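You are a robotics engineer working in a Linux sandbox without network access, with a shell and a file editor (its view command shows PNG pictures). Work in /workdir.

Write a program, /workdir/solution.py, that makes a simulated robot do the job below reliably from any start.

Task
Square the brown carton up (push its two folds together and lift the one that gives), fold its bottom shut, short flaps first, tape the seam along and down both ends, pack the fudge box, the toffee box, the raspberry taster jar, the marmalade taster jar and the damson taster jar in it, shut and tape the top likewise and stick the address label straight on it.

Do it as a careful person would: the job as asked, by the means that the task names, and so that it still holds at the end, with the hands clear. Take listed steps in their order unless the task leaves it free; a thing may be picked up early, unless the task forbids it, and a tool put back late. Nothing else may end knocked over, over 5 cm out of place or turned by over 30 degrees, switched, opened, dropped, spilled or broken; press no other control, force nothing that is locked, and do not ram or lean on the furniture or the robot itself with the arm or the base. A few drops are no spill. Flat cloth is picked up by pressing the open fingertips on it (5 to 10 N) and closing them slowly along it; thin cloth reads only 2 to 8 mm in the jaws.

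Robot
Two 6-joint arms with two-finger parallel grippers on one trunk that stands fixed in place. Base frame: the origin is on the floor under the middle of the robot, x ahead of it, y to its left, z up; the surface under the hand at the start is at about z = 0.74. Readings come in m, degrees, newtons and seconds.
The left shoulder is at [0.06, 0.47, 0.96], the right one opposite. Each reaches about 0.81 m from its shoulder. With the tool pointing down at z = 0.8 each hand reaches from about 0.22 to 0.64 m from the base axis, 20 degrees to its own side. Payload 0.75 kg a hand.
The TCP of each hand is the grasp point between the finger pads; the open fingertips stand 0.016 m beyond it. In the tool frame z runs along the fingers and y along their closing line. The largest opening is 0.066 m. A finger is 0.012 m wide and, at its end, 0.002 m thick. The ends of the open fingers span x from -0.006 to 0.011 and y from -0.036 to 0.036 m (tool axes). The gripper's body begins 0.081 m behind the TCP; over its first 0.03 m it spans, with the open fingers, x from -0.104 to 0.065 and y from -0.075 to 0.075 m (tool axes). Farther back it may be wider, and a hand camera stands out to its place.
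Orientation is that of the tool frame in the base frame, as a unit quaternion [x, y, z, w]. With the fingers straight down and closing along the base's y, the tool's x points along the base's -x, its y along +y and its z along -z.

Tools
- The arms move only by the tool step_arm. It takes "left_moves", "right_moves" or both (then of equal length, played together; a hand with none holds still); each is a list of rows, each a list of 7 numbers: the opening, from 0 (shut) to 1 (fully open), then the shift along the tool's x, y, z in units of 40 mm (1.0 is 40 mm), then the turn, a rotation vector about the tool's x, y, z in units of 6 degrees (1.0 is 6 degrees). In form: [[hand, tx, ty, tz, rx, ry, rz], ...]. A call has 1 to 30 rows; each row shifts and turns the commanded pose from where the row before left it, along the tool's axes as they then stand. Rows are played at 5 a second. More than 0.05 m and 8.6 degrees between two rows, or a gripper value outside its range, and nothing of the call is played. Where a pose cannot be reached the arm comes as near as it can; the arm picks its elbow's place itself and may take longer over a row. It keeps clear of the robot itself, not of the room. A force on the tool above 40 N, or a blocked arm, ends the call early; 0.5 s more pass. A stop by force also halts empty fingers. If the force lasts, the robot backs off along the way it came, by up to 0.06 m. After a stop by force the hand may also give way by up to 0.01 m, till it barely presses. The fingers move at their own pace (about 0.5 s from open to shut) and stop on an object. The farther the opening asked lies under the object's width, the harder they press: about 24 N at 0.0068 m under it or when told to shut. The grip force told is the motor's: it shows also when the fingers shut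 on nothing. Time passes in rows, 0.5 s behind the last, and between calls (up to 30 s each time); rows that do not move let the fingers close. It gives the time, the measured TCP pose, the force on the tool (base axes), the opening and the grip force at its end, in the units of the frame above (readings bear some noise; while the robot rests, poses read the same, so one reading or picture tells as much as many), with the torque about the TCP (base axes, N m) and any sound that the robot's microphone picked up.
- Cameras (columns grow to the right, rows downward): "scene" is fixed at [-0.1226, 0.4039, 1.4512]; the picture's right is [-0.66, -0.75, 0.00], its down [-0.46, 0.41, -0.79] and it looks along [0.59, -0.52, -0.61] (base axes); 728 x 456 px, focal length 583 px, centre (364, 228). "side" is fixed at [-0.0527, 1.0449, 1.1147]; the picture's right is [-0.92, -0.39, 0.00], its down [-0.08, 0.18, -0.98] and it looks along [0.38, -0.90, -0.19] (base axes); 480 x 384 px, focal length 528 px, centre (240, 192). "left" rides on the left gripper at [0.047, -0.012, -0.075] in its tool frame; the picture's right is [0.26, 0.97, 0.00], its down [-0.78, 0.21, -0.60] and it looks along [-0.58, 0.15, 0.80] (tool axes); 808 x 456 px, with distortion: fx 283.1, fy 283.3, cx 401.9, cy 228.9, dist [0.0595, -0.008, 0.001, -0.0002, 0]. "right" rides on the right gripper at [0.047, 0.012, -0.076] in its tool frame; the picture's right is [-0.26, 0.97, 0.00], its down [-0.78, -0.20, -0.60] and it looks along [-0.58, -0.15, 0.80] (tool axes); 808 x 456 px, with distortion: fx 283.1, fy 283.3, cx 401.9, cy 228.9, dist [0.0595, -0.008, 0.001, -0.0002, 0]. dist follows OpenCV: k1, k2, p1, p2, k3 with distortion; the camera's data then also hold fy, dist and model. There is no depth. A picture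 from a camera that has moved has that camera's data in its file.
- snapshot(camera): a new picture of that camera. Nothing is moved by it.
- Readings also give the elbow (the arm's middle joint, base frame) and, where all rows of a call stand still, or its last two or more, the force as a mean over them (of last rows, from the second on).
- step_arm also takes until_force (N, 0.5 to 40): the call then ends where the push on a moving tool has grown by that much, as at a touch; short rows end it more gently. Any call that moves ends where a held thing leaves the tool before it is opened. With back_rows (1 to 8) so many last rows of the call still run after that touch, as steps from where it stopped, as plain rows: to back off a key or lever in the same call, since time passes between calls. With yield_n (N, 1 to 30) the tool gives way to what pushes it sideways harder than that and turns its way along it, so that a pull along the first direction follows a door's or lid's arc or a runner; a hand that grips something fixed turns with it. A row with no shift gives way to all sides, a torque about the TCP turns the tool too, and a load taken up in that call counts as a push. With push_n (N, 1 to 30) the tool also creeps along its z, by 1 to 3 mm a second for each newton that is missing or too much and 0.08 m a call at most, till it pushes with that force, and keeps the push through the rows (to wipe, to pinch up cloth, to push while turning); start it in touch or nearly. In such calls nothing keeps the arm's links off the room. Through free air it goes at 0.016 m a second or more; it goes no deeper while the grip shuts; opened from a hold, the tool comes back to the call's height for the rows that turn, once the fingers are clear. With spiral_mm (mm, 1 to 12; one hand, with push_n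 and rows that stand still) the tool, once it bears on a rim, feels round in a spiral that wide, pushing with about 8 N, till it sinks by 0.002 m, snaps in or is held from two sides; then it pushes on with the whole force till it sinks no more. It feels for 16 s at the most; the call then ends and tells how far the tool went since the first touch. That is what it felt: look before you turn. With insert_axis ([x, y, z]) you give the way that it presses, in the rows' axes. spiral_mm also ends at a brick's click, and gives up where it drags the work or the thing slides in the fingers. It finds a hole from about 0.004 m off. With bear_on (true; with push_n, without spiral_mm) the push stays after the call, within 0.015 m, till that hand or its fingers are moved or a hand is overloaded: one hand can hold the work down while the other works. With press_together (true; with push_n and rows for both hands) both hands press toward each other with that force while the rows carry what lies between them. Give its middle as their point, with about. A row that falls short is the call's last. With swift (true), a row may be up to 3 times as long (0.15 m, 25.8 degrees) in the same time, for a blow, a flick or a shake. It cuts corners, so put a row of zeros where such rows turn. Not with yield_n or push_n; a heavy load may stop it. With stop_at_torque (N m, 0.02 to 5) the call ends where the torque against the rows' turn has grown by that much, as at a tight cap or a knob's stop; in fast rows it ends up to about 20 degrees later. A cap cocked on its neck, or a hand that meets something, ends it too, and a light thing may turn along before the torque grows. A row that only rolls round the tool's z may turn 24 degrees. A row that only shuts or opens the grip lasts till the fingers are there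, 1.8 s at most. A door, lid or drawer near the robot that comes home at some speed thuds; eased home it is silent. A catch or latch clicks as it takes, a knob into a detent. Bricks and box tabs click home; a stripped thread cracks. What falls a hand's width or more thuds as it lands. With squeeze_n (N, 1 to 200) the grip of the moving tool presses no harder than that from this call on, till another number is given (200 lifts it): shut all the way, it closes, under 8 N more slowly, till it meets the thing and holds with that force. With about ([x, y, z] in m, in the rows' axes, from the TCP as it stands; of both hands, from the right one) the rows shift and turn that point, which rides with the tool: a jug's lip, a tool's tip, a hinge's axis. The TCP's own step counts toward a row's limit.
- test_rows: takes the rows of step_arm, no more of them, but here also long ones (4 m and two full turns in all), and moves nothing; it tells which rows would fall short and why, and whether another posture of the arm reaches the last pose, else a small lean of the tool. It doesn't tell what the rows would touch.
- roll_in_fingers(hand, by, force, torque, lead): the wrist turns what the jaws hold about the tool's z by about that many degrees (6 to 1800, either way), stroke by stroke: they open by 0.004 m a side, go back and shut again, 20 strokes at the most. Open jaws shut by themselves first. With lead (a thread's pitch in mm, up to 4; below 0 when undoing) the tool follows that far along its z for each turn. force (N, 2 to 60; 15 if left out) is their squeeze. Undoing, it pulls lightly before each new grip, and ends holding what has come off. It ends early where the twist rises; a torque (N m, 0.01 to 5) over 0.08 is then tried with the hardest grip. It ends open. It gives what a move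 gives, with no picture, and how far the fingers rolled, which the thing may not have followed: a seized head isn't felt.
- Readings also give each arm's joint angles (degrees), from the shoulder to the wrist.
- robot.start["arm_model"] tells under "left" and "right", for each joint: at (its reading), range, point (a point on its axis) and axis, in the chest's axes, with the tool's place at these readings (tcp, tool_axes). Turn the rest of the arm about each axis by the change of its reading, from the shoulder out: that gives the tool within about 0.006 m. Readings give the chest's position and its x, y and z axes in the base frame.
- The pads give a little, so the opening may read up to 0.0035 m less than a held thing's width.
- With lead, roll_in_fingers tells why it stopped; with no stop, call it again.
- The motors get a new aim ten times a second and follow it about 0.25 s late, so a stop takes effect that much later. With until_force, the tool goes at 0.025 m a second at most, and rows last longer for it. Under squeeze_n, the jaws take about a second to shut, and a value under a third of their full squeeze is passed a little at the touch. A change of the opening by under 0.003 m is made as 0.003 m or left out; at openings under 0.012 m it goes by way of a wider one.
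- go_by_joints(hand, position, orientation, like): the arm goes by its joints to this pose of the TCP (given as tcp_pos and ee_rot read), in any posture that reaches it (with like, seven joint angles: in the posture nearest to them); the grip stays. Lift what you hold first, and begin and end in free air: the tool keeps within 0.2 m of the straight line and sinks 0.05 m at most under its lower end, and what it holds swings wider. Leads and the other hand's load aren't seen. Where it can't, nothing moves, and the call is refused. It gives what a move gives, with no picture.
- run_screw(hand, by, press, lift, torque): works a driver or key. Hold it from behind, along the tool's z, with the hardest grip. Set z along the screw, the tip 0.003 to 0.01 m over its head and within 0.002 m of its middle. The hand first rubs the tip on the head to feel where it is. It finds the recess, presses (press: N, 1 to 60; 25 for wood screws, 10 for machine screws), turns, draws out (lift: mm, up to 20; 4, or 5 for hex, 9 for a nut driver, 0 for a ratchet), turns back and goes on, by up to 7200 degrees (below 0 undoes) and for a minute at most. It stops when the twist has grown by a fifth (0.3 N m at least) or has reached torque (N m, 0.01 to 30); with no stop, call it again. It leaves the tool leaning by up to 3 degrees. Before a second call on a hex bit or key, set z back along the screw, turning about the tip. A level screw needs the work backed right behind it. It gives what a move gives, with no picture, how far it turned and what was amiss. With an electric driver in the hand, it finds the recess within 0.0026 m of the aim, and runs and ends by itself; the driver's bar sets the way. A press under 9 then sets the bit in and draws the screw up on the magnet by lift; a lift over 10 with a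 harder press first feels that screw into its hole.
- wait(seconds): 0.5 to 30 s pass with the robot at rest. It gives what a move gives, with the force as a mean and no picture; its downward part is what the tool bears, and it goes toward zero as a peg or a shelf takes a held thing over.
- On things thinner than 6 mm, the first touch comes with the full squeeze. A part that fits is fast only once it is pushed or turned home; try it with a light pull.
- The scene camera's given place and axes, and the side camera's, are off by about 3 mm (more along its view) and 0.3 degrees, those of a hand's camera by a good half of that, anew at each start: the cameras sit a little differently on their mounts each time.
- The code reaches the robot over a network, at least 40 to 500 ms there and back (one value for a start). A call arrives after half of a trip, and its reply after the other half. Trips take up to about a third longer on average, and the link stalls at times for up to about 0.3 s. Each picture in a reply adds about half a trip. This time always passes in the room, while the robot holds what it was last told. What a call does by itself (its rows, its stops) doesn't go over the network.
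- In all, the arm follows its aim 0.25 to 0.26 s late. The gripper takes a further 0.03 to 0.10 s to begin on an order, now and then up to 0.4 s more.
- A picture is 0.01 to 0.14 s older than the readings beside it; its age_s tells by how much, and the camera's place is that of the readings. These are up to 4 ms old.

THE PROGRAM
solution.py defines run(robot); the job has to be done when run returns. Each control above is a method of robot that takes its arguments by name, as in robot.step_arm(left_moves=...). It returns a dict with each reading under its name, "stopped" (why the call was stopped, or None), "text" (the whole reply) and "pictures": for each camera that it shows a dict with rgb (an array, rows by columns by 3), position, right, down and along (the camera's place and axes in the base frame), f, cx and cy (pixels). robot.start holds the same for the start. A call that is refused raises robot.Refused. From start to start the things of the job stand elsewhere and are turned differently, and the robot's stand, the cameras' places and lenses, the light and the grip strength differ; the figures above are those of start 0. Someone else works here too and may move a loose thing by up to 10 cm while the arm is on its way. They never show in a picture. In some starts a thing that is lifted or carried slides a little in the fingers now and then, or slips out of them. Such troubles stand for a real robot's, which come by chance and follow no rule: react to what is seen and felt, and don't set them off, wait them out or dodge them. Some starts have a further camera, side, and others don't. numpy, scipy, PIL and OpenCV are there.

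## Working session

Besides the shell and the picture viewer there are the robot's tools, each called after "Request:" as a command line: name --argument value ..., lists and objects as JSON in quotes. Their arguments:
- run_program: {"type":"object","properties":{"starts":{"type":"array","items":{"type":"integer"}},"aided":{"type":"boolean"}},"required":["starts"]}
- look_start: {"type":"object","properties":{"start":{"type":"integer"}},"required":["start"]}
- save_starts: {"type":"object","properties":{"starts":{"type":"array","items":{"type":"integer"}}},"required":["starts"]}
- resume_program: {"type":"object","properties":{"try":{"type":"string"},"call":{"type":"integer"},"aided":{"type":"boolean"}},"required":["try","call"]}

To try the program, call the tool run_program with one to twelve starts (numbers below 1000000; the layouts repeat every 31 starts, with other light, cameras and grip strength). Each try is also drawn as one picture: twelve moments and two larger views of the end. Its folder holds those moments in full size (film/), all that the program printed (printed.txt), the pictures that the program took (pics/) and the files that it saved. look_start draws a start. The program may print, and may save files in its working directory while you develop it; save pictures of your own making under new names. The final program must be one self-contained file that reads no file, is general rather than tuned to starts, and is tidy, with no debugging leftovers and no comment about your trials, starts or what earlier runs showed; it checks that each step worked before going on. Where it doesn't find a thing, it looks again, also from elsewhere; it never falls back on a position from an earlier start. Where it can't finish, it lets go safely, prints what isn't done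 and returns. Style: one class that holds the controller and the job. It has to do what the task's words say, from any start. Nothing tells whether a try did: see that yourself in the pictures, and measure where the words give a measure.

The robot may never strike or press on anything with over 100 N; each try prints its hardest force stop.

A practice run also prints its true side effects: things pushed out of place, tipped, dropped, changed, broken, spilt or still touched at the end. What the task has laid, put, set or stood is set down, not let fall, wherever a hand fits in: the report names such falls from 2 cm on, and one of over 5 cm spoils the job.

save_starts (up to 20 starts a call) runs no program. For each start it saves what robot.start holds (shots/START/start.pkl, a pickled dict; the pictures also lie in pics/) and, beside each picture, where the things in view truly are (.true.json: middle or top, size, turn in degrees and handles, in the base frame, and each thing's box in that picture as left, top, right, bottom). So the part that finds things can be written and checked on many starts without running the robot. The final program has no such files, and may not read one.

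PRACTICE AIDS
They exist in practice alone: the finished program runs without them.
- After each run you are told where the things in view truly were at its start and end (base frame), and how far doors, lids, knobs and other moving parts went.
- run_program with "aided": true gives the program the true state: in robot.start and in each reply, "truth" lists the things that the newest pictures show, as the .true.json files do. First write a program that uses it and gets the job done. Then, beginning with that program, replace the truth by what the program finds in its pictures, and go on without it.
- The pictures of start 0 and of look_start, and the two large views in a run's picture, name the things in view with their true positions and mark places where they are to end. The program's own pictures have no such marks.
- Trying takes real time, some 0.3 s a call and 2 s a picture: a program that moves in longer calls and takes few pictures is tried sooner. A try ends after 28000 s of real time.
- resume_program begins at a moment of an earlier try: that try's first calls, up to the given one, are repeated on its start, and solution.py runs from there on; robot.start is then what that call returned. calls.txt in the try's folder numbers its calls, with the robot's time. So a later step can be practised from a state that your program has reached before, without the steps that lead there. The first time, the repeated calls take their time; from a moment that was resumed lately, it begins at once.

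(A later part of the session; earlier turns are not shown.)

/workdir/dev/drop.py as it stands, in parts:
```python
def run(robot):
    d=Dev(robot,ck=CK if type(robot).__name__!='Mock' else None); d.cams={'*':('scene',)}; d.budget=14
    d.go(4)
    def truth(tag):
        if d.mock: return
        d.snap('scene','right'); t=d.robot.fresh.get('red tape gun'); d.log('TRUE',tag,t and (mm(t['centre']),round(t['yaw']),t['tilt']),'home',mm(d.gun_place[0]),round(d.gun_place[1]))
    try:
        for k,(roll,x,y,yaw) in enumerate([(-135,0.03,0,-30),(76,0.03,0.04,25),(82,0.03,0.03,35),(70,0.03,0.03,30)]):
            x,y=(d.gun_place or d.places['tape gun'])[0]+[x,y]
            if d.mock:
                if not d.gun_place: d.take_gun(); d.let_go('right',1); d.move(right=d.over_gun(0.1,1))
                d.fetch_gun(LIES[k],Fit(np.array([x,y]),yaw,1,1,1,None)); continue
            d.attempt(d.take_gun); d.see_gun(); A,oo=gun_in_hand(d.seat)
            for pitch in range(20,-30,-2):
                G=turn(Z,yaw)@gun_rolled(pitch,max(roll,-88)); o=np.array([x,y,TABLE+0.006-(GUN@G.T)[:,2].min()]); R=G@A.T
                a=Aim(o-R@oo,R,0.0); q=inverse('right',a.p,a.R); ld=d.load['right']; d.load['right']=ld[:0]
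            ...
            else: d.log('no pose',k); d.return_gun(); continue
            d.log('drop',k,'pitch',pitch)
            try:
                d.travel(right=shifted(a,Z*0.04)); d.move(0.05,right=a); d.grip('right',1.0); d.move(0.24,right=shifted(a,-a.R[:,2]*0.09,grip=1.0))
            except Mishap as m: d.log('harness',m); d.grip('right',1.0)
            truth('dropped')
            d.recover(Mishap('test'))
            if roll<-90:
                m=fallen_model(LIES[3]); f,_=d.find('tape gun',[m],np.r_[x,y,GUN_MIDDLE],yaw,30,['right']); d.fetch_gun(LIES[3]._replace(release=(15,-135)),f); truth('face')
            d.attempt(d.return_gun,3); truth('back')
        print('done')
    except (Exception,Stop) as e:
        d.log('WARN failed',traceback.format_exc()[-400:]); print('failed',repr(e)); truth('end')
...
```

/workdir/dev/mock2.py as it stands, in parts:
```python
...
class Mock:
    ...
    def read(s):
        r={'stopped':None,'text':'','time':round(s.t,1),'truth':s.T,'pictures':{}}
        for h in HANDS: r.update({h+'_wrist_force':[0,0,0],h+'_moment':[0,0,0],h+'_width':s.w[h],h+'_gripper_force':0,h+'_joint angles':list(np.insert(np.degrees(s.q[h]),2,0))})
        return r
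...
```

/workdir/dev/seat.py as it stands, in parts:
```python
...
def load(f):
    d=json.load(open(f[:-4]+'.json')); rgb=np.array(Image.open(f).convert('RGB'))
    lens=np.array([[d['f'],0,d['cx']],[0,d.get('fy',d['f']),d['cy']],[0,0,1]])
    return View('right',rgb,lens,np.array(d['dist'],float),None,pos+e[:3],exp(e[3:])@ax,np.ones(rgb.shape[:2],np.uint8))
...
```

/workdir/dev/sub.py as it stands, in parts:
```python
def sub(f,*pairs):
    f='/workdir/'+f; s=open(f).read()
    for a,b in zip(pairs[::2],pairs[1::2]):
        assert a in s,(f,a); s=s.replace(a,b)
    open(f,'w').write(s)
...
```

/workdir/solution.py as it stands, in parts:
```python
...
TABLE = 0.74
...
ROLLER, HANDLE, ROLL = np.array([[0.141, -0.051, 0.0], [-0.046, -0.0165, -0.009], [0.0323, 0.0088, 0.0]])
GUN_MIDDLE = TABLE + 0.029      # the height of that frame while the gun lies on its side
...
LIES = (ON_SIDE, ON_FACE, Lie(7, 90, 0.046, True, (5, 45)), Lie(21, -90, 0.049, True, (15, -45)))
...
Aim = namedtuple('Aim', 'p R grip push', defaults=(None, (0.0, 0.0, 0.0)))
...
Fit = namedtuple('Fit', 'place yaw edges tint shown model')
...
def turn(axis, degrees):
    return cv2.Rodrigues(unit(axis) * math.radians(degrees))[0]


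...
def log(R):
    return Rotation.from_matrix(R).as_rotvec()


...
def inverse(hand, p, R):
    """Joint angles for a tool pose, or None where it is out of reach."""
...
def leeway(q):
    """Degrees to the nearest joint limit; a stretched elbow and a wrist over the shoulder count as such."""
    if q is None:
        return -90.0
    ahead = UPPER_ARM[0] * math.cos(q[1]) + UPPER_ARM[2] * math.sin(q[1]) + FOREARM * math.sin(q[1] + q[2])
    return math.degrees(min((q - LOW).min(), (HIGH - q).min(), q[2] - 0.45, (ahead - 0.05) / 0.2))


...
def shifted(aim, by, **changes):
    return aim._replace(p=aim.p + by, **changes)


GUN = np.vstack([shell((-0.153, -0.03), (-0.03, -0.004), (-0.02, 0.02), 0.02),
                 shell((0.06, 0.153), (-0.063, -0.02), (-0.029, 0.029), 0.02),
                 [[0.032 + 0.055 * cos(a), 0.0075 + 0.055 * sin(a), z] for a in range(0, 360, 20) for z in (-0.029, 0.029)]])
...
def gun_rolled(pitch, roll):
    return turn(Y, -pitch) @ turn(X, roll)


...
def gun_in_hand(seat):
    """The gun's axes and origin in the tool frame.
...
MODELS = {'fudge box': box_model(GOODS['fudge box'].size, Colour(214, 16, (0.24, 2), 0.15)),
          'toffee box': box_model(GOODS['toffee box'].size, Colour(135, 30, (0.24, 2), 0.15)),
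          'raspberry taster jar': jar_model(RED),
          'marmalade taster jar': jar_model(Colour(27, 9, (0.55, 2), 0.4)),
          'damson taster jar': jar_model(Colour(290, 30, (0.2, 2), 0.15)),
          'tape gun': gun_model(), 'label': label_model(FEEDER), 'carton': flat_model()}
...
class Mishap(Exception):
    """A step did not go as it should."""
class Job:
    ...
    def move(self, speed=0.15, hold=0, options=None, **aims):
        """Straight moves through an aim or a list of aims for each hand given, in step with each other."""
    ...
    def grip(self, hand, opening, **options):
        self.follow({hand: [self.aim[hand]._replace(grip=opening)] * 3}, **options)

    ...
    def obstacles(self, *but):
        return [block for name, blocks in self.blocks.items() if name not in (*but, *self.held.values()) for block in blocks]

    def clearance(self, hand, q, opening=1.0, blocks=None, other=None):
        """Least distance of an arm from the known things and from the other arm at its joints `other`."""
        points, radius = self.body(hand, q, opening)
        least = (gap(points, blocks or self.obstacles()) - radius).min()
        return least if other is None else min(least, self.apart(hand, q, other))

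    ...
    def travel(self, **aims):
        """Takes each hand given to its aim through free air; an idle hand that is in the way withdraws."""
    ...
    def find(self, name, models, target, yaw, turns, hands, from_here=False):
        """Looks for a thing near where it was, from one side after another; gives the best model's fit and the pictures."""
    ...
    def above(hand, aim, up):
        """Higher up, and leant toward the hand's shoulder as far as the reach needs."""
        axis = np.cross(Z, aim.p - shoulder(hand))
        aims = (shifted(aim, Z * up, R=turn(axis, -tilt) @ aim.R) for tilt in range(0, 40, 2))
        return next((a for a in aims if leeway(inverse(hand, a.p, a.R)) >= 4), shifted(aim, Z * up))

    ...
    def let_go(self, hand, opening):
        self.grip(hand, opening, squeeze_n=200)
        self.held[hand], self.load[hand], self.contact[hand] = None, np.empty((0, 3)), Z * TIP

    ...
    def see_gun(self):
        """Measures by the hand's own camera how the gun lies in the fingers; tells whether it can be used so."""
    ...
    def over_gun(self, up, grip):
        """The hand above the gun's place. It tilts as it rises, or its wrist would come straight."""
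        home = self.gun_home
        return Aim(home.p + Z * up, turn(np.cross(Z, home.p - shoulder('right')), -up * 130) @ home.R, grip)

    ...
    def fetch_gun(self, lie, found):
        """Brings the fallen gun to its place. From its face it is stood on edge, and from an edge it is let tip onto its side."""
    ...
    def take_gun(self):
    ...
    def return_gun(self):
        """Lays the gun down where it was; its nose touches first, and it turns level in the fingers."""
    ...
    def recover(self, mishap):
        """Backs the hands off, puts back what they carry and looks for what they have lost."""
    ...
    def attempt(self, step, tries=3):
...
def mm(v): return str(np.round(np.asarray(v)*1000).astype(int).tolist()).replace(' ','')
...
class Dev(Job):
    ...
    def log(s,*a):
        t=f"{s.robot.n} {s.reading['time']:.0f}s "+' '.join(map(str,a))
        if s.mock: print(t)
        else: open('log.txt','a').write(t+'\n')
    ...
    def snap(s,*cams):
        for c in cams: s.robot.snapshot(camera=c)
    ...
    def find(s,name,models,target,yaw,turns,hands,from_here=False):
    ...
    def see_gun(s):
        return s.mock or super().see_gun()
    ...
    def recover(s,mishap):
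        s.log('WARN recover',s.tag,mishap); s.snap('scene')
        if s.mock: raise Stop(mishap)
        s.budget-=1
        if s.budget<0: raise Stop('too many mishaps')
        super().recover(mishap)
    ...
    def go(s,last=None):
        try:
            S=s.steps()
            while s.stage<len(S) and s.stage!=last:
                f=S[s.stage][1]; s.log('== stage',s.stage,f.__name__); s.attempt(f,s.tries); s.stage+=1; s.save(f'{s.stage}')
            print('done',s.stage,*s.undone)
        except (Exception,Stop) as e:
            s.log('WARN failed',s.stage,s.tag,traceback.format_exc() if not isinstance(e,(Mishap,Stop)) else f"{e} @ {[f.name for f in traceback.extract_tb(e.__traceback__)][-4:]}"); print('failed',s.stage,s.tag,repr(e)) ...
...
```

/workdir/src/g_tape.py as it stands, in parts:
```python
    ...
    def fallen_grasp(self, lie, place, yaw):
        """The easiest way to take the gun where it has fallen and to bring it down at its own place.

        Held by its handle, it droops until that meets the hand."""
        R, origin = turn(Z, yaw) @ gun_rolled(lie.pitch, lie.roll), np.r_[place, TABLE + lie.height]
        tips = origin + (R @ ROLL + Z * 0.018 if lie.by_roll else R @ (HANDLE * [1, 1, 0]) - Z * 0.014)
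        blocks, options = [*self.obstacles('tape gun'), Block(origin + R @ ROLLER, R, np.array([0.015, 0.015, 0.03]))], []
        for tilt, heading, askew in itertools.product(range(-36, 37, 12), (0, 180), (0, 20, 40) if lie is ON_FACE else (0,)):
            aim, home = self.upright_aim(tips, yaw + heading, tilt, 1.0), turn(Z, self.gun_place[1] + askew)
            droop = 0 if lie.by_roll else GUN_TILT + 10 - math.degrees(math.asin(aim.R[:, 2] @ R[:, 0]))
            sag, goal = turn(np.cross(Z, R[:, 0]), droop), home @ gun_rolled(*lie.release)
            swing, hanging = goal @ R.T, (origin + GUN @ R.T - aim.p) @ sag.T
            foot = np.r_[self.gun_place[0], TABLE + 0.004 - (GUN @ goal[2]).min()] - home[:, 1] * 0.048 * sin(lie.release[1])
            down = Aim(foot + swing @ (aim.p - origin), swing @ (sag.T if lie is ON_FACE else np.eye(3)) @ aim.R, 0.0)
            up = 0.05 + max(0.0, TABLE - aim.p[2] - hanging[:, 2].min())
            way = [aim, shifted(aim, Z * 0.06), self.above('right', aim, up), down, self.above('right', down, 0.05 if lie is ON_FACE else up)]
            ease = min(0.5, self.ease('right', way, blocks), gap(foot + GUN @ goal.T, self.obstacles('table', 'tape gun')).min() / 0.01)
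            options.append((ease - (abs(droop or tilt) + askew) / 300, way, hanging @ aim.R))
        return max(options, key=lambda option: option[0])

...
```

```bash
cd /workdir && export OMP_NUM_THREADS=1 OPENBLAS_NUM_THREADS=1
python3 - <<'E'
s=open('dev/drop.py').read()
s=s.replace("d.fetch_gun(LIES[3]._replace(release=(15,-135)),f); truth('face')","gp=d.gun_place; d.gun_place=(gp[0]+[0.01,-0.06],gp[1]); d.fetch_gun(LIES[3]._replace(release=(15,-135)),f); d.gun_place=gp; truth('face')")
s=s.replace("(-135,0.03,0,-30),(76,0.03,0.04,25),(82,0.03,0.03,35),(70,0.03,0.03,30)","(-135,0.03,0,-30),(76,0.03,0.04,25),(82,0.03,0.03,35)")
open('dev/drop.py','w').write(s)
E
cat dev/b.sh; sh dev/b.sh 17 < dev/drop.py 2>&1 | tail -5; tail -2 solution.py
```

```text
#!/bin/sh
# dev build: src + harness + stdin, then a dry run on the starts given
cd /workdir; cat src/*.py dev/devtail.py > solution.py; cat >> solution.py; [ $# -gt 0 ] && python3 dev/mock2.py "$@" 2>&1 | tail -40; true
17 done 285 s DBG touches 0 {'left': (0.6, (0.13, 0)), 'right': (0.6, (-0.13, -18))} DBG touches 0 {'left': (0.6, (0.13, 0)), 'right': (0.6, (-0.13, 0))} carries 5
        d.log('WARN failed',traceback.format_exc()[-400:]); print('failed',repr(e)); truth('end')
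CK='084_start203/4'
```

Request:
resume_program --try "084_start203" --call 228 --aided true

```text
start 203: the program ran to its end; ended at 489 s after 104 calls; force stops 3, the hardest at 40 N; side effects: none; picture: runs/086_start203/film.png
truly, at the start (base frame, m): brown carton middle [0.31, 0.013, 0.742], turned -77.0 degrees; fudge box middle [0.564, -0.099, 0.754], turned -116.0 degrees; brown carton inside top [0.267, 0.003, 0.818], turned -77.0 degrees; toffee box middle [0.559, -0.194, 0.757], turned 10.0 degrees; raspberry taster jar middle [0.366, 0.203, 0.761], turned -12.0 degrees; marmalade taster jar middle [0.487, 0.096, 0.761], turned -6.0 degrees; damson taster jar middle [0.497, 0.005, 0.761], turned 1.0 degrees; address label middle [0.582, 0.156, 0.815], turned -84.0 degrees; brown carton left top flap middle [0.386, 0.062, 0.748], turned to 0.0 degrees (shut 90.0, open 0.0); brown carton left wall middle [0.303, 0.043, 0.748], turned to 2.0 degrees (shut 90.0, open 0.0); brown carton front top flap middle [0.397, 0.034, 0.742], turned to 0.0 degrees (shut 90.0, open 0.0); brown carton back wall middle [0.345, -0.132, 0.751], turned to 178.0 degrees (shut 90.0, open 0.0); brown carton back bottom flap middle [0.259, -0.153, 0.751], turned to 0.0 degrees (shut 90.0, open 0.0); brown carton left bottom flap middle [0.221, 0.023, 0.748], turned to 0.0 degrees (shut 90.0, open 0.0); brown carton back top flap middle [0.432, -0.112, 0.751], turned to 0.0 degrees (shut 90.0, open 0.0); brown carton front bottom flap middle [0.224, -0.007, 0.742], turned to 0.0 degrees (shut 90.0, open 0.0)
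truly, at the end (base frame, m): brown carton middle [0.295, 0.102, 0.866], turned -96.0 degrees; brown carton inside top [0.372, 0.095, 0.911], turned -96.0 degrees; toffee box middle [0.56, -0.17, 0.757], turned 14.0 degrees; raspberry taster jar middle [0.356, 0.436, 0.761], turned -12.0 degrees; marmalade taster jar middle [0.557, 0.28, 0.761], turned 69.0 degrees; damson taster jar middle [0.419, 0.504, 0.761], turned 91.0 degrees; address label middle [0.582, 0.156, 0.815], turned -84.0 degrees; red tape gun middle [0.487, -0.249, 0.767], turned 7.0 degrees; brown carton left bottom flap middle [0.382, 0.196, 0.951], turned to -0.0 degrees (shut 90.0, open 0.0); brown carton front bottom flap middle [0.295, 0.102, 0.955], turned to 0.0 degrees (shut 90.0, open 0.0); brown carton back bottom flap middle [0.447, 0.076, 0.955], turned to 0.0 degrees (shut 90.0, open 0.0); brown carton right top flap middle [0.36, -0.017, 0.782], turned to 0.0 degrees (shut 90.0, open 0.0); brown carton left wall middle [0.382, 0.196, 0.866], turned to 85.7 degrees (shut 90.0, open 0.0); brown carton right wall middle [0.36, -0.017, 0.866], turned to 85.7 degrees (shut 90.0, open 0.0); brown carton right bottom flap middle [0.36, -0.017, 0.951], turned to -0.0 degrees (shut 90.0, open 0.0); brown carton back wall middle [0.447, 0.076, 0.866], turned to 94.3 degrees (shut 90.0, open 0.0)
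truly, parts that move: brown carton left top flap turns from 90 (shut) to 0 (open) degrees: 0 at the start, 0 to 0 on the way, -0 at the end; brown carton left wall turns from 90 (shut) to 0 (open) degrees: 2 at the start, 2 to 89.2 on the way, 85.7 at the end; brown carton front top flap turns from 90 (shut) to 0 (open) degrees: 0 at the start, 0 to 0.3 on the way, 0.3 at the end; brown carton back wall turns from 90 (shut) to 0 (open) degrees: 178 at the start, 90.8 to 178 on the way, 94.3 at the end; brown carton back bottom flap turns from 90 (shut) to 0 (open) degrees: 0 at the start, 0 to 0 on the way, 0 at the end; brown carton left bottom flap turns from 90 (shut) to 0 (open) degrees: 0 at the start, 0 to 0 on the way, -0 at the end; brown carton back top flap turns from 90 (shut) to 0 (open) degrees: 0 at the start, 0 to 0 on the way, 0 at the end; brown carton front bottom flap turns from 90 (shut) to 0 (open) degrees: 0 at the start, 0 to 0 on the way, 0 at the end
done 4
Mishap: test.
Mishap: stopped in row 6 (right hand): the force on the tool passed its limit at 40 N (the readings are from after the stop); the commanded pose is now the measured one.
Mishap: stopped in row 6 (right hand): the force on the tool passed its limit at 40 N (the readings are from after the stop); the commanded pose is now the measured one.
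failed Mishap('stopped in row 6 (right hand): the force on the tool passed its limit at 40 N (the readings are from after the stop); the commanded pose is now the measured one')
```

```bash
cd /workdir && cut -c1-230 runs/086_start203/log.txt | tail -70
```

```text
233 358s find tape gun  moved[0,-2] q[0.37 0.99 1.19] err[2,-1] 0.2
237 362s find tape gun  moved[0,0] q[0.38 0.99 0.92] err[2,-1] 0.5
243 370s gun taken l[297,165,1025] b[0,0,4] r[586,-376,859] b[6,0,13] w21.7 | w=89 c[294,40,866] y-89 t90 
245 371s seat [ 1.2 10.2 -0.9  0.5 -1.3] 0.37
245 371s drop 0 pitch 0
251 383s TRUE dropped ('[445,-308,797]', -40, 90) home [446,-344] 12
251 383s WARN recover gun taken test
260 398s find tape gun  moved[-60,60] q[0.3  0.94 1.69] err[2,-2] -0.0
260 398s fallen grasp (21, -90) -0.35 [ 0.45 -0.38 -0.81] [ 0.56 -0.58 -0.59] [ 0.472 -0.35   0.824]
266 404s find tape gun  moved[0,-2] q[0.26 0.98 1.17] err[2,-4] -0.3
266 404s fallen grasp (21, -90) -0.22 [ 0.45 -0.38 -0.81] [ 0.56 -0.58 -0.59] [ 0.472 -0.35   0.824]
270 410s fallen gun taken l[297,175,1047] b[-1,-2,-6] r[440,-303,806] b[1,0,2] w57.7 | w=86 w=86 c[289,103,866] y-96 t90 
274 417s leant l[297,176,1048] b[-1,-2,-7] r[476,-359,806] b[5,0,9] w57.7 | w=86 w=86 c[289,103,866] y-96 t90 
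277 420s tipped l[297,176,1048] b[-1,-2,-7] r[441,-317,854] b[1,-2,2] | w=86 w=86 c[289,103,866] y-96 t90 
279 420s TRUE face ('[424,-311,767]', 13, 176) home [446,-344] 12
283 425s find tape gun  moved[-29,93] q[0.22 0.74 1.53] err[3,-1] -0.4
283 425s fallen grasp (4, 180) 0.02 [ 0.57  0.13 -0.81] [0.58 0.82 0.04] [ 0.379 -0.307  0.822]
290 435s find tape gun  moved[0,2] q[0.18 0.94 1.12] err[3,2] -0.0
290 435s fallen grasp (4, 180) 0.02 [ 0.57  0.13 -0.81] [0.58 0.82 0.04] [ 0.379 -0.307  0.822]
294 440s    ! stopped in row 6 (right hand): the force on the tool passed its limit at 40 N (the readings are from after the stop); the commanded pose is now the measured one
294 442s WARN recover tipped stopped in row 6 (right hand): the force on the tool passed its limit at 40 N (the readings are from after the stop); the commanded pose is now the measured one
303 451s find tape gun  moved[19,19] q[0.19 0.74 1.66] err[2,-1] -0.6
303 451s fallen grasp (4, 180) 0.02 [ 0.58  0.11 -0.81] [0.58 0.82 0.04] [ 0.379 -0.307  0.822]
308 458s find tape gun  moved[-2,2] q[0.2  0.91 1.1 ] err[1,-3] -0.0
308 458s fallen grasp (4, 180) 0.02 [ 0.58  0.1  -0.81] [0.58 0.82 0.04] [ 0.379 -0.307  0.822]
313 464s    ! stopped in row 6 (right hand): the force on the tool passed its limit at 40 N (the readings are from after the stop); the commanded pose is now the measured one
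313 466s WARN recover tipped stopped in row 6 (right hand): the force on the tool passed its limit at 40 N (the readings are from after the stop); the commanded pose is now the measured one
322 475s find tape gun  moved[18,27] q[0.2  0.74 1.66] err[2,2] 0.3
322 475s fallen grasp (4, 180) 0.02 [ 0.58  0.07 -0.81] [0.58 0.82 0.04] [ 0.379 -0.307  0.822]
327 483s find tape gun  moved[0,3] q[0.15 0.89 1.07] err[3,3] -0.8
327 483s fallen grasp (4, 180) 0.02 [ 0.59  0.06 -0.81] [0.58 0.82 0.04] [ 0.379 -0.307  0.822]
330 486s    ! stopped in row 6 (right hand): the force on the tool passed its limit at 40 N (the readings are from after the stop); the commanded pose is now the measured one
330 488s WARN failed w
    self.break_off(HANDS, self.reading['stopped'] or 'a move fell short')
    ~~~~~~~~~~~~~~^^^^^^^^^^^^^^^^^^^^^^^^^^^^^^^^^^^^^^^^^^^^^^^^^^^^^^^
  File "solution.py", line 669, in break_off
    raise Mishap(reason)
<run_path>.Mishap: stopped in row 6 (right hand): the force on the tool passed its limit at 40 N (the readings are from after the stop); the commanded pose is now the measured one

332 488s TRUE end ('[482,-247,767]', 7, 176) home [446,-344] 12
```

View /workdir/runs/086_start203/film.png

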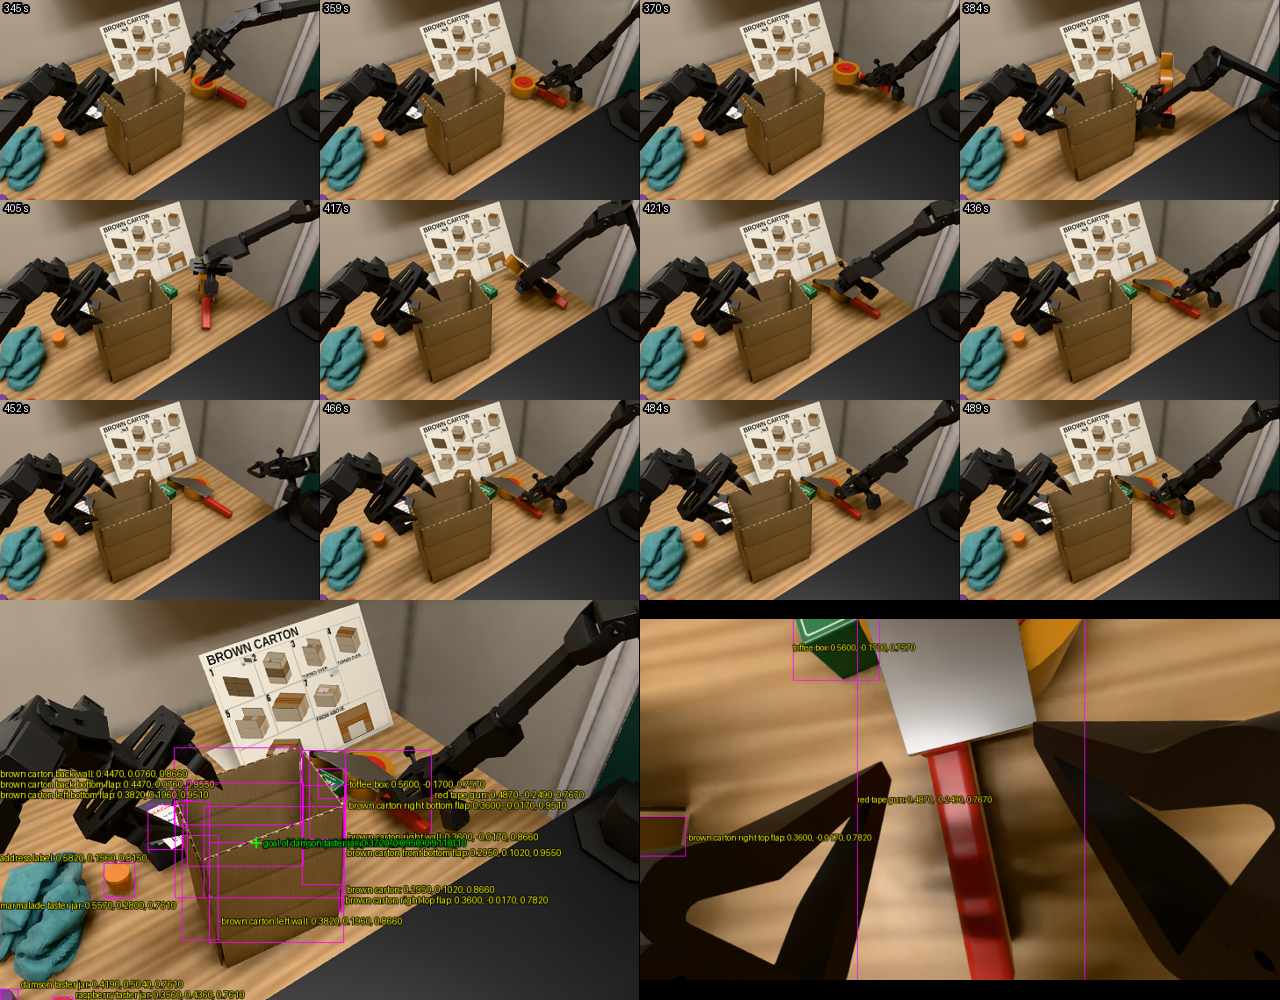

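```bash
cd /workdir && export OMP_NUM_THREADS=1 OPENBLAS_NUM_THREADS=1
grep -n "^HANDLE\|^GUN\b\|^GUN =\|^ROLL\|GUN_TILT\b.*=\|HANDLE.*=" src/a_*.py | head; grep -n "^GUN" -A3 src/a_head.py src/a_world.py | head -30; grep -n "def upright_aim" -A8 src/*.py; grep -n "def ease" -A14 src/*.py; grep -n "def above" -A8 src/*.py; grep -n "'tape gun'" src/a_world.py
```

```text
src/a_head.py:48:ROLLER, HANDLE, ROLL = np.array([[0.141, -0.051, 0.0], [-0.046, -0.0165, -0.009], [0.0323, 0.0088, 0.0]])
src/a_head.py:50:GUN_TILT, GUN_DROOP = 37, 3     # of the fingers toward its nose; of the lifted gun, until its handle meets the hand
src/a_head.py:220:GUN = np.vstack([shell((-0.153, -0.03), (-0.03, -0.004), (-0.02, 0.02), 0.02),
src/a_head.py:49:GUN_MIDDLE = TABLE + 0.029      # the height of that frame while the gun lies on its side
src/a_head.py:50:GUN_TILT, GUN_DROOP = 37, 3     # of the fingers toward its nose; of the lifted gun, until its handle meets the hand
src/a_head.py-51-
src/a_head.py-52-# How it may lie after a fall: with its nose raised and rolled from its side by so much, and its middle so high.
src/a_head.py-53-# It is then taken by its roll or by its handle, and let go of when it is raised and rolled as given last.
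--
src/a_head.py:220:GUN = np.vstack([shell((-0.153, -0.03), (-0.03, -0.004), (-0.02, 0.02), 0.02),
src/a_head.py-221-                 shell((0.06, 0.153), (-0.063, -0.02), (-0.029, 0.029), 0.02),
src/a_head.py-222-                 [[0.032 + 0.055 * cos(a), 0.0075 + 0.055 * sin(a), z] for a in range(0, 360, 20) for z in (-0.029, 0.029)]])
src/a_head.py-223-SHAPES = [np.vstack(HAND_PARTS + finger_shapes(SPAN * k / 4)) for k in range(5)]
src/d_goods.py:5:    def upright_aim(point, heading, tilt, grip):
src/d_goods.py-6-        """Fingertips at a point with the jaws level; the tool leans toward its camera by the tilt."""
src/d_goods.py-7-        R = turn(Z, heading) @ frame(-Z, x=-X) @ turn(Y, -tilt)
src/d_goods.py-8-        return Aim(point - R @ [0.003, 0, TIP], R, grip)
src/d_goods.py-9-
src/d_goods.py-10-    @staticmethod
src/d_goods.py-11-    def finger_aim(hand, point, least=0, push=(0, 0, 0), grip=0.0, aside=0):
src/d_goods.py-12-        """Fingertips at a point, the tool leaning toward its shoulder by the least tilt, or as the reach needs.
src/d_goods.py-13-
src/d_goods.py:32:    def ease(self, hand, aims, blocks, margin=0.002):
src/d_goods.py-33-        """How comfortably a hand takes the aims among the blocks, up to 1; below zero it cannot."""
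src/d_goods.py-34-        qs = [inverse(hand, aim.p, aim.R) for aim in aims]
src/d_goods.py-35-        slack = min(map(leeway, qs))
src/d_goods.py-36-        if slack < 2:
src/d_goods.py-37-            return -1.0
src/d_goods.py-38-        return min(slack / 15, 1.0, *((self.clearance(hand, q, aim.grip, blocks) - margin) / 0.012 for q, aim in zip(qs, aims)))
src/d_goods.py-39-
src/d_goods.py-40-    def grip_point(self, name, place):
src/d_goods.py-41-        return np.r_[place, TABLE + self.underlay(name, place) + GOODS[name].size[2] - HOLD]
src/d_goods.py-42-
src/d_goods.py-43-    def grasp(self, hand, name, place, yaw, tilts, blocks=None):
src/d_goods.py-44-        """The easiest way for a hand to hold a thing that stands there."""
src/d_goods.py-45-        good, now, options = GOODS[name], self.aim[hand].R, []
src/d_goods.py-46-        for tilt, heading in itertools.product(tilts, range(-180, 180, 15) if good is JAR else (yaw, yaw + 180)):
src/d_goods.py:21:    def above(hand, aim, up):
src/d_goods.py-22-        """Higher up, and leant toward the hand's shoulder as far as the reach needs."""
src/d_goods.py-23-        axis = np.cross(Z, aim.p - shoulder(hand))
src/d_goods.py-24-        aims = (shifted(aim, Z * up, R=turn(axis, -tilt) @ aim.R) for tilt in range(0, 40, 2))
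src/d_goods.py-25-        return next((a for a in aims if leeway(inverse(hand, a.p, a.R)) >= 4), shifted(aim, Z * up))
src/d_goods.py-26-
src/d_goods.py-27-    @staticmethod
src/d_goods.py-28-    def hover(aim):
src/d_goods.py-29-        """Drawn back from an aim so that the hand's camera sees the place between the open fingers."""
117:          'tape gun': gun_model(), 'label': label_model(FEEDER), 'carton': flat_model()}
121:BULK['tape gun'] = [slab((-0.153, -0.02), (-0.03, -0.004), (TABLE, TABLE + 0.044)),
```

```bash
cd /workdir && export OMP_NUM_THREADS=1 OPENBLAS_NUM_THREADS=1; python3 - <<'E'
exec(open('dev/sub.py').read())
import inspect; print(inspect.signature(sub) if False else open('dev/sub.py').read())
s=open('src/g_tape.py').read()
a="way = [aim, shifted(aim, Z * 0.06), self.above('right', aim, up), down,"
b="way = [aim, shifted(aim, aim.R[:, 2] * -0.07), self.above('right', aim, up), down,"
assert a in s; s=s.replace(a,b)
a="R @ (HANDLE * [1, 1, 0]) - Z * 0.014)"
b="R @ (HANDLE * [1.1, 1, 0]) - Z * 0.014)"
assert a in s; s=s.replace(a,b)
open('src/g_tape.py','w').write(s)
E
sh dev/b.sh 17 < dev/drop.py 2>&1 | tail -5; tail -1 solution.py
```

```text
def sub(f,*pairs):
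    f='/workdir/'+f; s=open(f).read()
    for a,b in zip(pairs[::2],pairs[1::2]):
        assert a in s,(f,a); s=s.replace(a,b)
    open(f,'w').write(s)
def cut(f,a,b,new):
    f='/workdir/'+f; s=open(f).read(); i=s.index(a); j=s.index(b,i) if b else len(s); open(f,'w').write(s[:i]+new+s[j:])

17 done 284 s DBG touches 0 {'left': (0.6, (0.13, 0)), 'right': (0.6, (-0.13, -18))} DBG touches 0 {'left': (0.6, (0.13, 0)), 'right': (0.6, (-0.13, 0))} carries 5
CK='084_start203/4'
```

Request:
resume_program --try "084_start203" --call 228 --aided true

```text
start 203: the program ran to its end; ended at 414 s after 45 calls; force stops 0; side effects: none; picture: runs/087_start203/film.png
truly, at the start (base frame, m): brown carton middle [0.31, 0.013, 0.742], turned -77.0 degrees; fudge box middle [0.564, -0.099, 0.754], turned -116.0 degrees; brown carton inside top [0.267, 0.003, 0.818], turned -77.0 degrees; toffee box middle [0.559, -0.194, 0.757], turned 10.0 degrees; raspberry taster jar middle [0.366, 0.203, 0.761], turned -12.0 degrees; marmalade taster jar middle [0.487, 0.096, 0.761], turned -6.0 degrees; damson taster jar middle [0.497, 0.005, 0.761], turned 1.0 degrees; address label middle [0.582, 0.156, 0.815], turned -84.0 degrees; brown carton left top flap middle [0.386, 0.062, 0.748], turned to 0.0 degrees (shut 90.0, open 0.0); brown carton left wall middle [0.303, 0.043, 0.748], turned to 2.0 degrees (shut 90.0, open 0.0); brown carton front top flap middle [0.397, 0.034, 0.742], turned to 0.0 degrees (shut 90.0, open 0.0); brown carton back wall middle [0.345, -0.132, 0.751], turned to 178.0 degrees (shut 90.0, open 0.0); brown carton back bottom flap middle [0.259, -0.153, 0.751], turned to 0.0 degrees (shut 90.0, open 0.0); brown carton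 left bottom flap middle [0.221, 0.023, 0.748], turned to 0.0 degrees (shut 90.0, open 0.0); brown carton back top flap middle [0.432, -0.112, 0.751], turned to 0.0 degrees (shut 90.0, open 0.0); brown carton front bottom flap middle [0.224, -0.007, 0.742], turned to 0.0 degrees (shut 90.0, open 0.0)
truly, at the end (base frame, m): brown carton middle [0.3, 0.039, 0.866], turned -89.0 degrees; brown carton inside top [0.377, 0.041, 0.911], turned -89.0 degrees; toffee box middle [0.559, -0.194, 0.757], turned 10.0 degrees; raspberry taster jar middle [0.356, 0.436, 0.761], turned -12.0 degrees; marmalade taster jar middle [0.557, 0.28, 0.761], turned 69.0 degrees; damson taster jar middle [0.419, 0.504, 0.761], turned 91.0 degrees; address label middle [0.582, 0.156, 0.815], turned -84.0 degrees; brown carton left bottom flap middle [0.375, 0.147, 0.951], turned to -0.0 degrees (shut 90.0, open 0.0); brown carton front bottom flap middle [0.3, 0.039, 0.955], turned to 0.0 degrees (shut 90.0, open 0.0); brown carton right bottom flap middle [0.379, -0.067, 0.951], turned to -0.0 degrees (shut 90.0, open 0.0); brown carton left wall middle [0.375, 0.147, 0.866], turned to 89.2 degrees (shut 90.0, open 0.0); brown carton right wall middle [0.38, -0.067, 0.866], turned to 89.2 degrees (shut 90.0, open 0.0); brown carton back bottom flap middle [0.454, 0.041, 0.955], turned to 0.0 degrees (shut 90.0, open 0.0); brown carton right top flap middle [0.379, -0.067, 0.782], turned to 0.0 degrees (shut 90.0, open 0.0); brown carton back wall middle [0.454, 0.041, 0.866], turned to 90.8 degrees (shut 90.0, open 0.0); brown carton left top flap middle [0.375, 0.147, 0.782], turned to -0.0 degrees (shut 90.0, open 0.0)
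truly, parts that move: brown carton left top flap turns from 90 (shut) to 0 (open) degrees: 0 at the start, 0 to 0 on the way, -0 at the end; brown carton left wall turns from 90 (shut) to 0 (open) degrees: 2 at the start, 2 to 89.2 on the way, 89.2 at the end; brown carton front top flap turns from 90 (shut) to 0 (open) degrees: 0 at the start, 0 to 0.3 on the way, 0.3 at the end; brown carton back wall turns from 90 (shut) to 0 (open) degrees: 178 at the start, 90.8 to 178 on the way, 90.8 at the end; brown carton back bottom flap turns from 90 (shut) to 0 (open) degrees: 0 at the start, 0 to 0 on the way, 0 at the end; brown carton left bottom flap turns from 90 (shut) to 0 (open) degrees: 0 at the start, 0 to 0 on the way, -0 at the end; brown carton back top flap turns from 90 (shut) to 0 (open) degrees: 0 at the start, 0 to 0 on the way, 0 at the end; brown carton front bottom flap turns from 90 (shut) to 0 (open) degrees: 0 at the start, 0 to 0 on the way, 0 at the end
done 4
Mishap: test.
failed Mishap('the tape gun is nowhere to be seen')
```

```bash
cd /workdir && cut -c1-230 runs/087_start203/log.txt | tail -30
```

```text
233 358s find tape gun  moved[0,-2] q[0.37 0.99 1.19] err[2,-1] 0.2
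237 362s find tape gun  moved[0,0] q[0.38 0.99 0.92] err[2,-1] 0.5
245 373s gun taken l[297,165,1025] b[0,0,4] r[588,-375,861] b[4,-1,11] w21.7 | w=89 c[294,40,866] y-89 t90 
247 374s seat [ 1.  -2.   0.8  0.3 -0.9] 0.37
247 374s drop 0 pitch 2
251 387s harness the right hand cannot reach [ 0.42  -0.239  0.821]
254 388s TRUE dropped ('[466,-335,801]', -31, 90) home [446,-344] 12
254 388s WARN recover gun taken test
271 412s WARN not found tape gun
271 412s WARN failed ^^^^^^^^^^^^^^^^
  File "solution.py", line 2313, in find
    try: found,views=super().find(name,models,target,yaw,turns,hands,from_here); model=found.model; kind=K(model)
                     ~~~~~~~~~~~~^^^^^^^^^^^^^^^^^^^^^^^^^^^^^^^^^^^^^^^^^^^^^^
  File "solution.py", line 999, in find
    raise Mishap(f'the {name} is nowhere to be seen')
<run_path>.Mishap: the tape gun is nowhere to be seen

273 412s TRUE end None home [446,-344] 12
```

View /workdir/runs/087_start203/film.png

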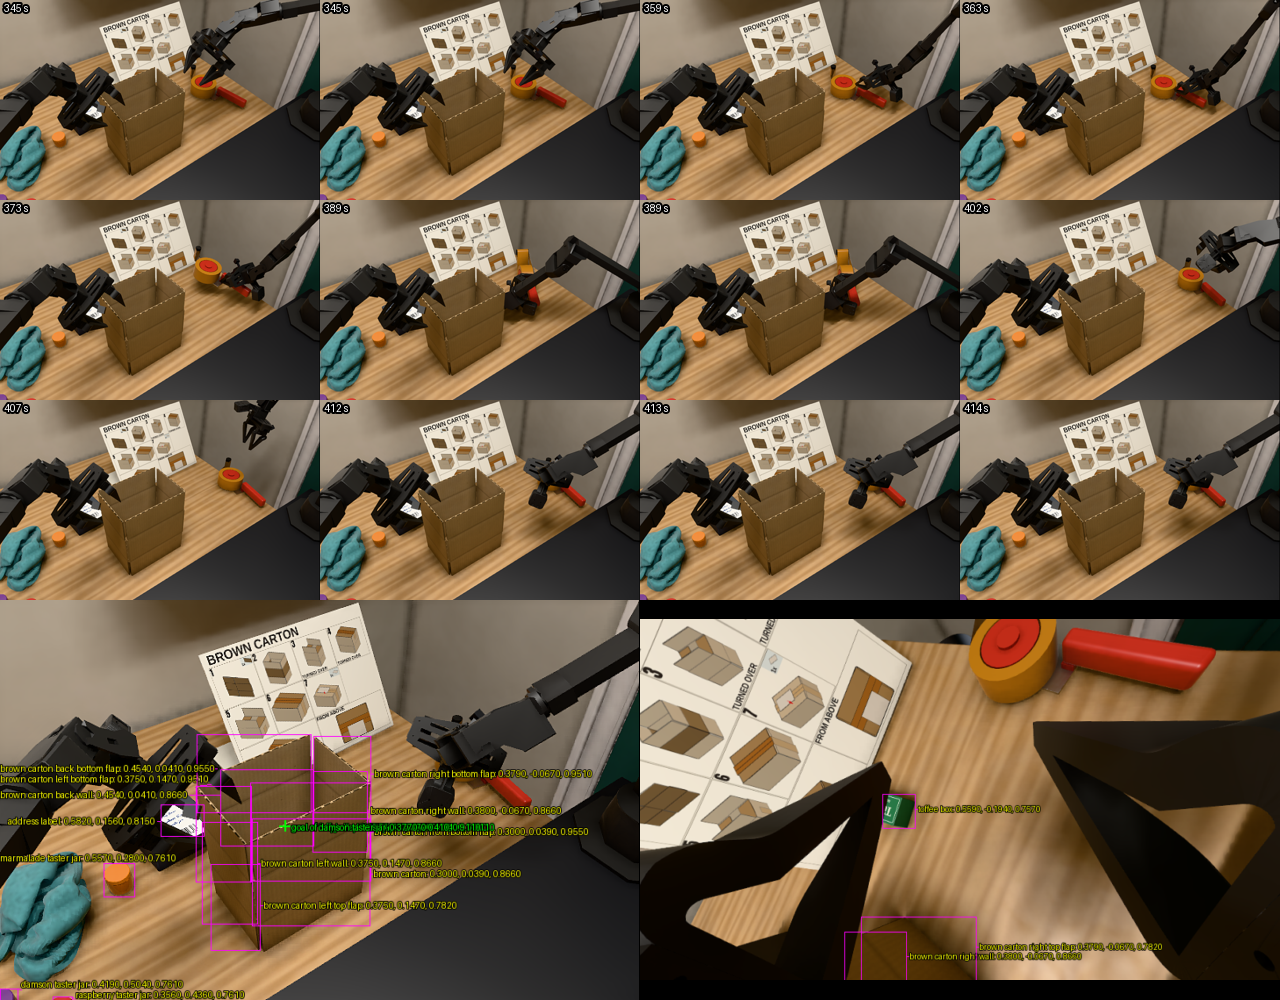

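```bash
cd /workdir && export OMP_NUM_THREADS=1 OPENBLAS_NUM_THREADS=1
cat > dev/drop.py <<'E'
def run(robot):
    d=Dev(robot,ck=CK if type(robot).__name__!='Mock' else None); d.cams={'*':('scene',)}; d.budget=14
    d.go(4)
    def truth(tag):
        if d.mock: return
        d.snap('scene','right'); t=d.robot.fresh.get('red tape gun'); d.log('TRUE',tag,t and (mm(t['centre']),round(t['yaw']),t['tilt']),'home',mm(d.gun_place[0]),round(d.gun_place[1]))
    try:
        faces=0
        for k,(roll,x,y,yaw) in enumerate([(-135,0.03,0.02,-30),(-135,0.03,0.02,-35),(-135,0.03,0.02,-40),(76,0.03,0.04,25),(82,0.03,0.03,35)]):
            if faces>1 and roll<0: continue
            x,y=(d.gun_place or d.places['tape gun'])[0]+[x,y]
            if d.mock:
                if not d.gun_place: d.take_gun(); d.let_go('right',1); d.move(right=d.over_gun(0.1,1))
                d.fetch_gun(LIES[k%4],Fit(np.array([x,y]),yaw,1,1,1,None)); continue
            d.attempt(d.take_gun); d.see_gun(); A,oo=gun_in_hand(d.seat)
            for pitch,dy in itertools.product(range(6,-30,-2),(0,-8,8,-16)):
                G=turn(Z,yaw+dy)@gun_rolled(pitch,max(roll,-88)); o=np.array([x,y,TABLE+0.006-(GUN@G.T)[:,2].min()]); R=G@A.T
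                a=Aim(o-R@oo,R,0.0); q=inverse('right',a.p,a.R); ld=d.load['right']; d.load['right']=ld[:0]
                ok=leeway(q)>0 and leeway(inverse('right',a.p-a.R[:,2]*0.09,a.R))>0 and d.clearance('right',q,1.0,d.obstacles('tape gun'))>0.003; d.load['right']=ld
                if ok: break
            else: d.log('no pose',k); d.return_gun(); continue
            d.log('drop',k,'pitch',pitch,dy)
            try:
                d.travel(right=shifted(a,Z*0.04)); d.move(0.05,right=a); d.grip('right',1.0); d.move(0.24,right=shifted(a,-a.R[:,2]*0.09,grip=1.0))
            except Mishap as m: d.log('harness',m); d.grip('right',1.0)
            truth('dropped')
            d.recover(Mishap('test'))
            if roll<-90:
                ms=[MODELS['tape gun'],*map(fallen_model,LIES[1:])]; f,_=d.find('tape gun',ms,np.r_[x,y,GUN_MIDDLE],yaw,180,['right'])
                if f.model is ms[3]:
                    gp=d.gun_place; d.gun_place=(gp[0]+[0.01,-0.06],gp[1]); d.fetch_gun(LIES[3]._replace(release=(15,-135)),f); d.gun_place=gp; truth('face'); faces+=1
            d.attempt(d.return_gun,2); truth('back')
        print('done')
    except (Exception,Stop) as e:
        d.log('WARN failed',traceback.format_exc()[-400:]); print('failed',repr(e)); truth('end')
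CK='084_start203/4'
E
sh dev/b.sh 17 < dev/drop.py 2>&1 | tail -5; tail -1 solution.py
```

```text
17 done 333 s DBG touches 0 {'left': (0.6, (0.13, 0)), 'right': (0.6, (-0.13, -18))} DBG touches 0 {'left': (0.6, (0.13, 0)), 'right': (0.6, (-0.13, 0))} carries 5 4/leant/r/stand1
CK='084_start203/4'
```

Request:
resume_program --try "084_start203" --call 228 --aided true

```text
start 203: the program ran to its end; ended at 992 s after 408 calls; force stops 0; side effects: none; picture: runs/088_start203/film.png
truly, at the start (base frame, m): brown carton middle [0.31, 0.013, 0.742], turned -77.0 degrees; fudge box middle [0.564, -0.099, 0.754], turned -116.0 degrees; brown carton inside top [0.267, 0.003, 0.818], turned -77.0 degrees; toffee box middle [0.559, -0.194, 0.757], turned 10.0 degrees; raspberry taster jar middle [0.366, 0.203, 0.761], turned -12.0 degrees; marmalade taster jar middle [0.487, 0.096, 0.761], turned -6.0 degrees; damson taster jar middle [0.497, 0.005, 0.761], turned 1.0 degrees; address label middle [0.582, 0.156, 0.815], turned -84.0 degrees; brown carton left top flap middle [0.386, 0.062, 0.748], turned to 0.0 degrees (shut 90.0, open 0.0); brown carton left wall middle [0.303, 0.043, 0.748], turned to 2.0 degrees (shut 90.0, open 0.0); brown carton front top flap middle [0.397, 0.034, 0.742], turned to 0.0 degrees (shut 90.0, open 0.0); brown carton back wall middle [0.345, -0.132, 0.751], turned to 178.0 degrees (shut 90.0, open 0.0); brown carton back bottom flap middle [0.259, -0.153, 0.751], turned to 0.0 degrees (shut 90.0, open 0.0); brown carton left bottom flap middle [0.221, 0.023, 0.748], turned to 0.0 degrees (shut 90.0, open 0.0); brown carton back top flap middle [0.432, -0.112, 0.751], turned to 0.0 degrees (shut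 90.0, open 0.0); brown carton front bottom flap middle [0.224, -0.007, 0.742], turned to 0.0 degrees (shut 90.0, open 0.0)
truly, at the end (base frame, m): brown carton middle [0.291, 0.132, 0.866], turned -99.0 degrees; brown carton inside top [0.367, 0.12, 0.911], turned -99.0 degrees; toffee box middle [0.559, -0.194, 0.757], turned 10.0 degrees; raspberry taster jar middle [0.356, 0.436, 0.761], turned -12.0 degrees; marmalade taster jar middle [0.557, 0.28, 0.761], turned 69.0 degrees; damson taster jar middle [0.419, 0.504, 0.761], turned 91.0 degrees; address label middle [0.582, 0.156, 0.815], turned -84.0 degrees; red tape gun middle [0.452, -0.345, 0.769], turned 9.0 degrees; brown carton front bottom flap middle [0.291, 0.132, 0.955], turned to 0.0 degrees (shut 90.0, open 0.0); brown carton left bottom flap middle [0.383, 0.222, 0.951], turned to -0.0 degrees (shut 90.0, open 0.0); brown carton back bottom flap middle [0.441, 0.1, 0.955], turned to 0.0 degrees (shut 90.0, open 0.0); brown carton left wall middle [0.383, 0.222, 0.866], turned to 87.0 degrees (shut 90.0, open 0.0); brown carton right bottom flap middle [0.349, 0.011, 0.951], turned to -0.0 degrees (shut 90.0, open 0.0); brown carton back wall middle [0.441, 0.1, 0.866], turned to 93.0 degrees (shut 90.0, open 0.0); brown carton right wall middle [0.349, 0.011, 0.866], turned to 87.0 degrees (shut 90.0, open 0.0); brown carton left top flap middle [0.383, 0.222, 0.782], turned to -0.0 degrees (shut 90.0, open 0.0)
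truly, parts that move: brown carton left top flap turns from 90 (shut) to 0 (open) degrees: 0 at the start, 0 to 0 on the way, -0 at the end; brown carton left wall turns from 90 (shut) to 0 (open) degrees: 2 at the start, 2 to 89.2 on the way, 87 at the end; brown carton front top flap turns from 90 (shut) to 0 (open) degrees: 0 at the start, 0 to 0.3 on the way, 0.3 at the end; brown carton back wall turns from 90 (shut) to 0 (open) degrees: 178 at the start, 90.8 to 178 on the way, 93 at the end; brown carton back bottom flap turns from 90 (shut) to 0 (open) degrees: 0 at the start, 0 to 0 on the way, 0 at the end; brown carton left bottom flap turns from 90 (shut) to 0 (open) degrees: 0 at the start, 0 to 0 on the way, -0 at the end; brown carton back top flap turns from 90 (shut) to 0 (open) degrees: 0 at the start, 0 to 0 on the way, 0 at the end; brown carton front bottom flap turns from 90 (shut) to 0 (open) degrees: 0 at the start, 0 to 0 on the way, 0 at the end
done 4
Mishap: test.
Mishap: test.
Mishap: test.
Mishap: test.
done
```

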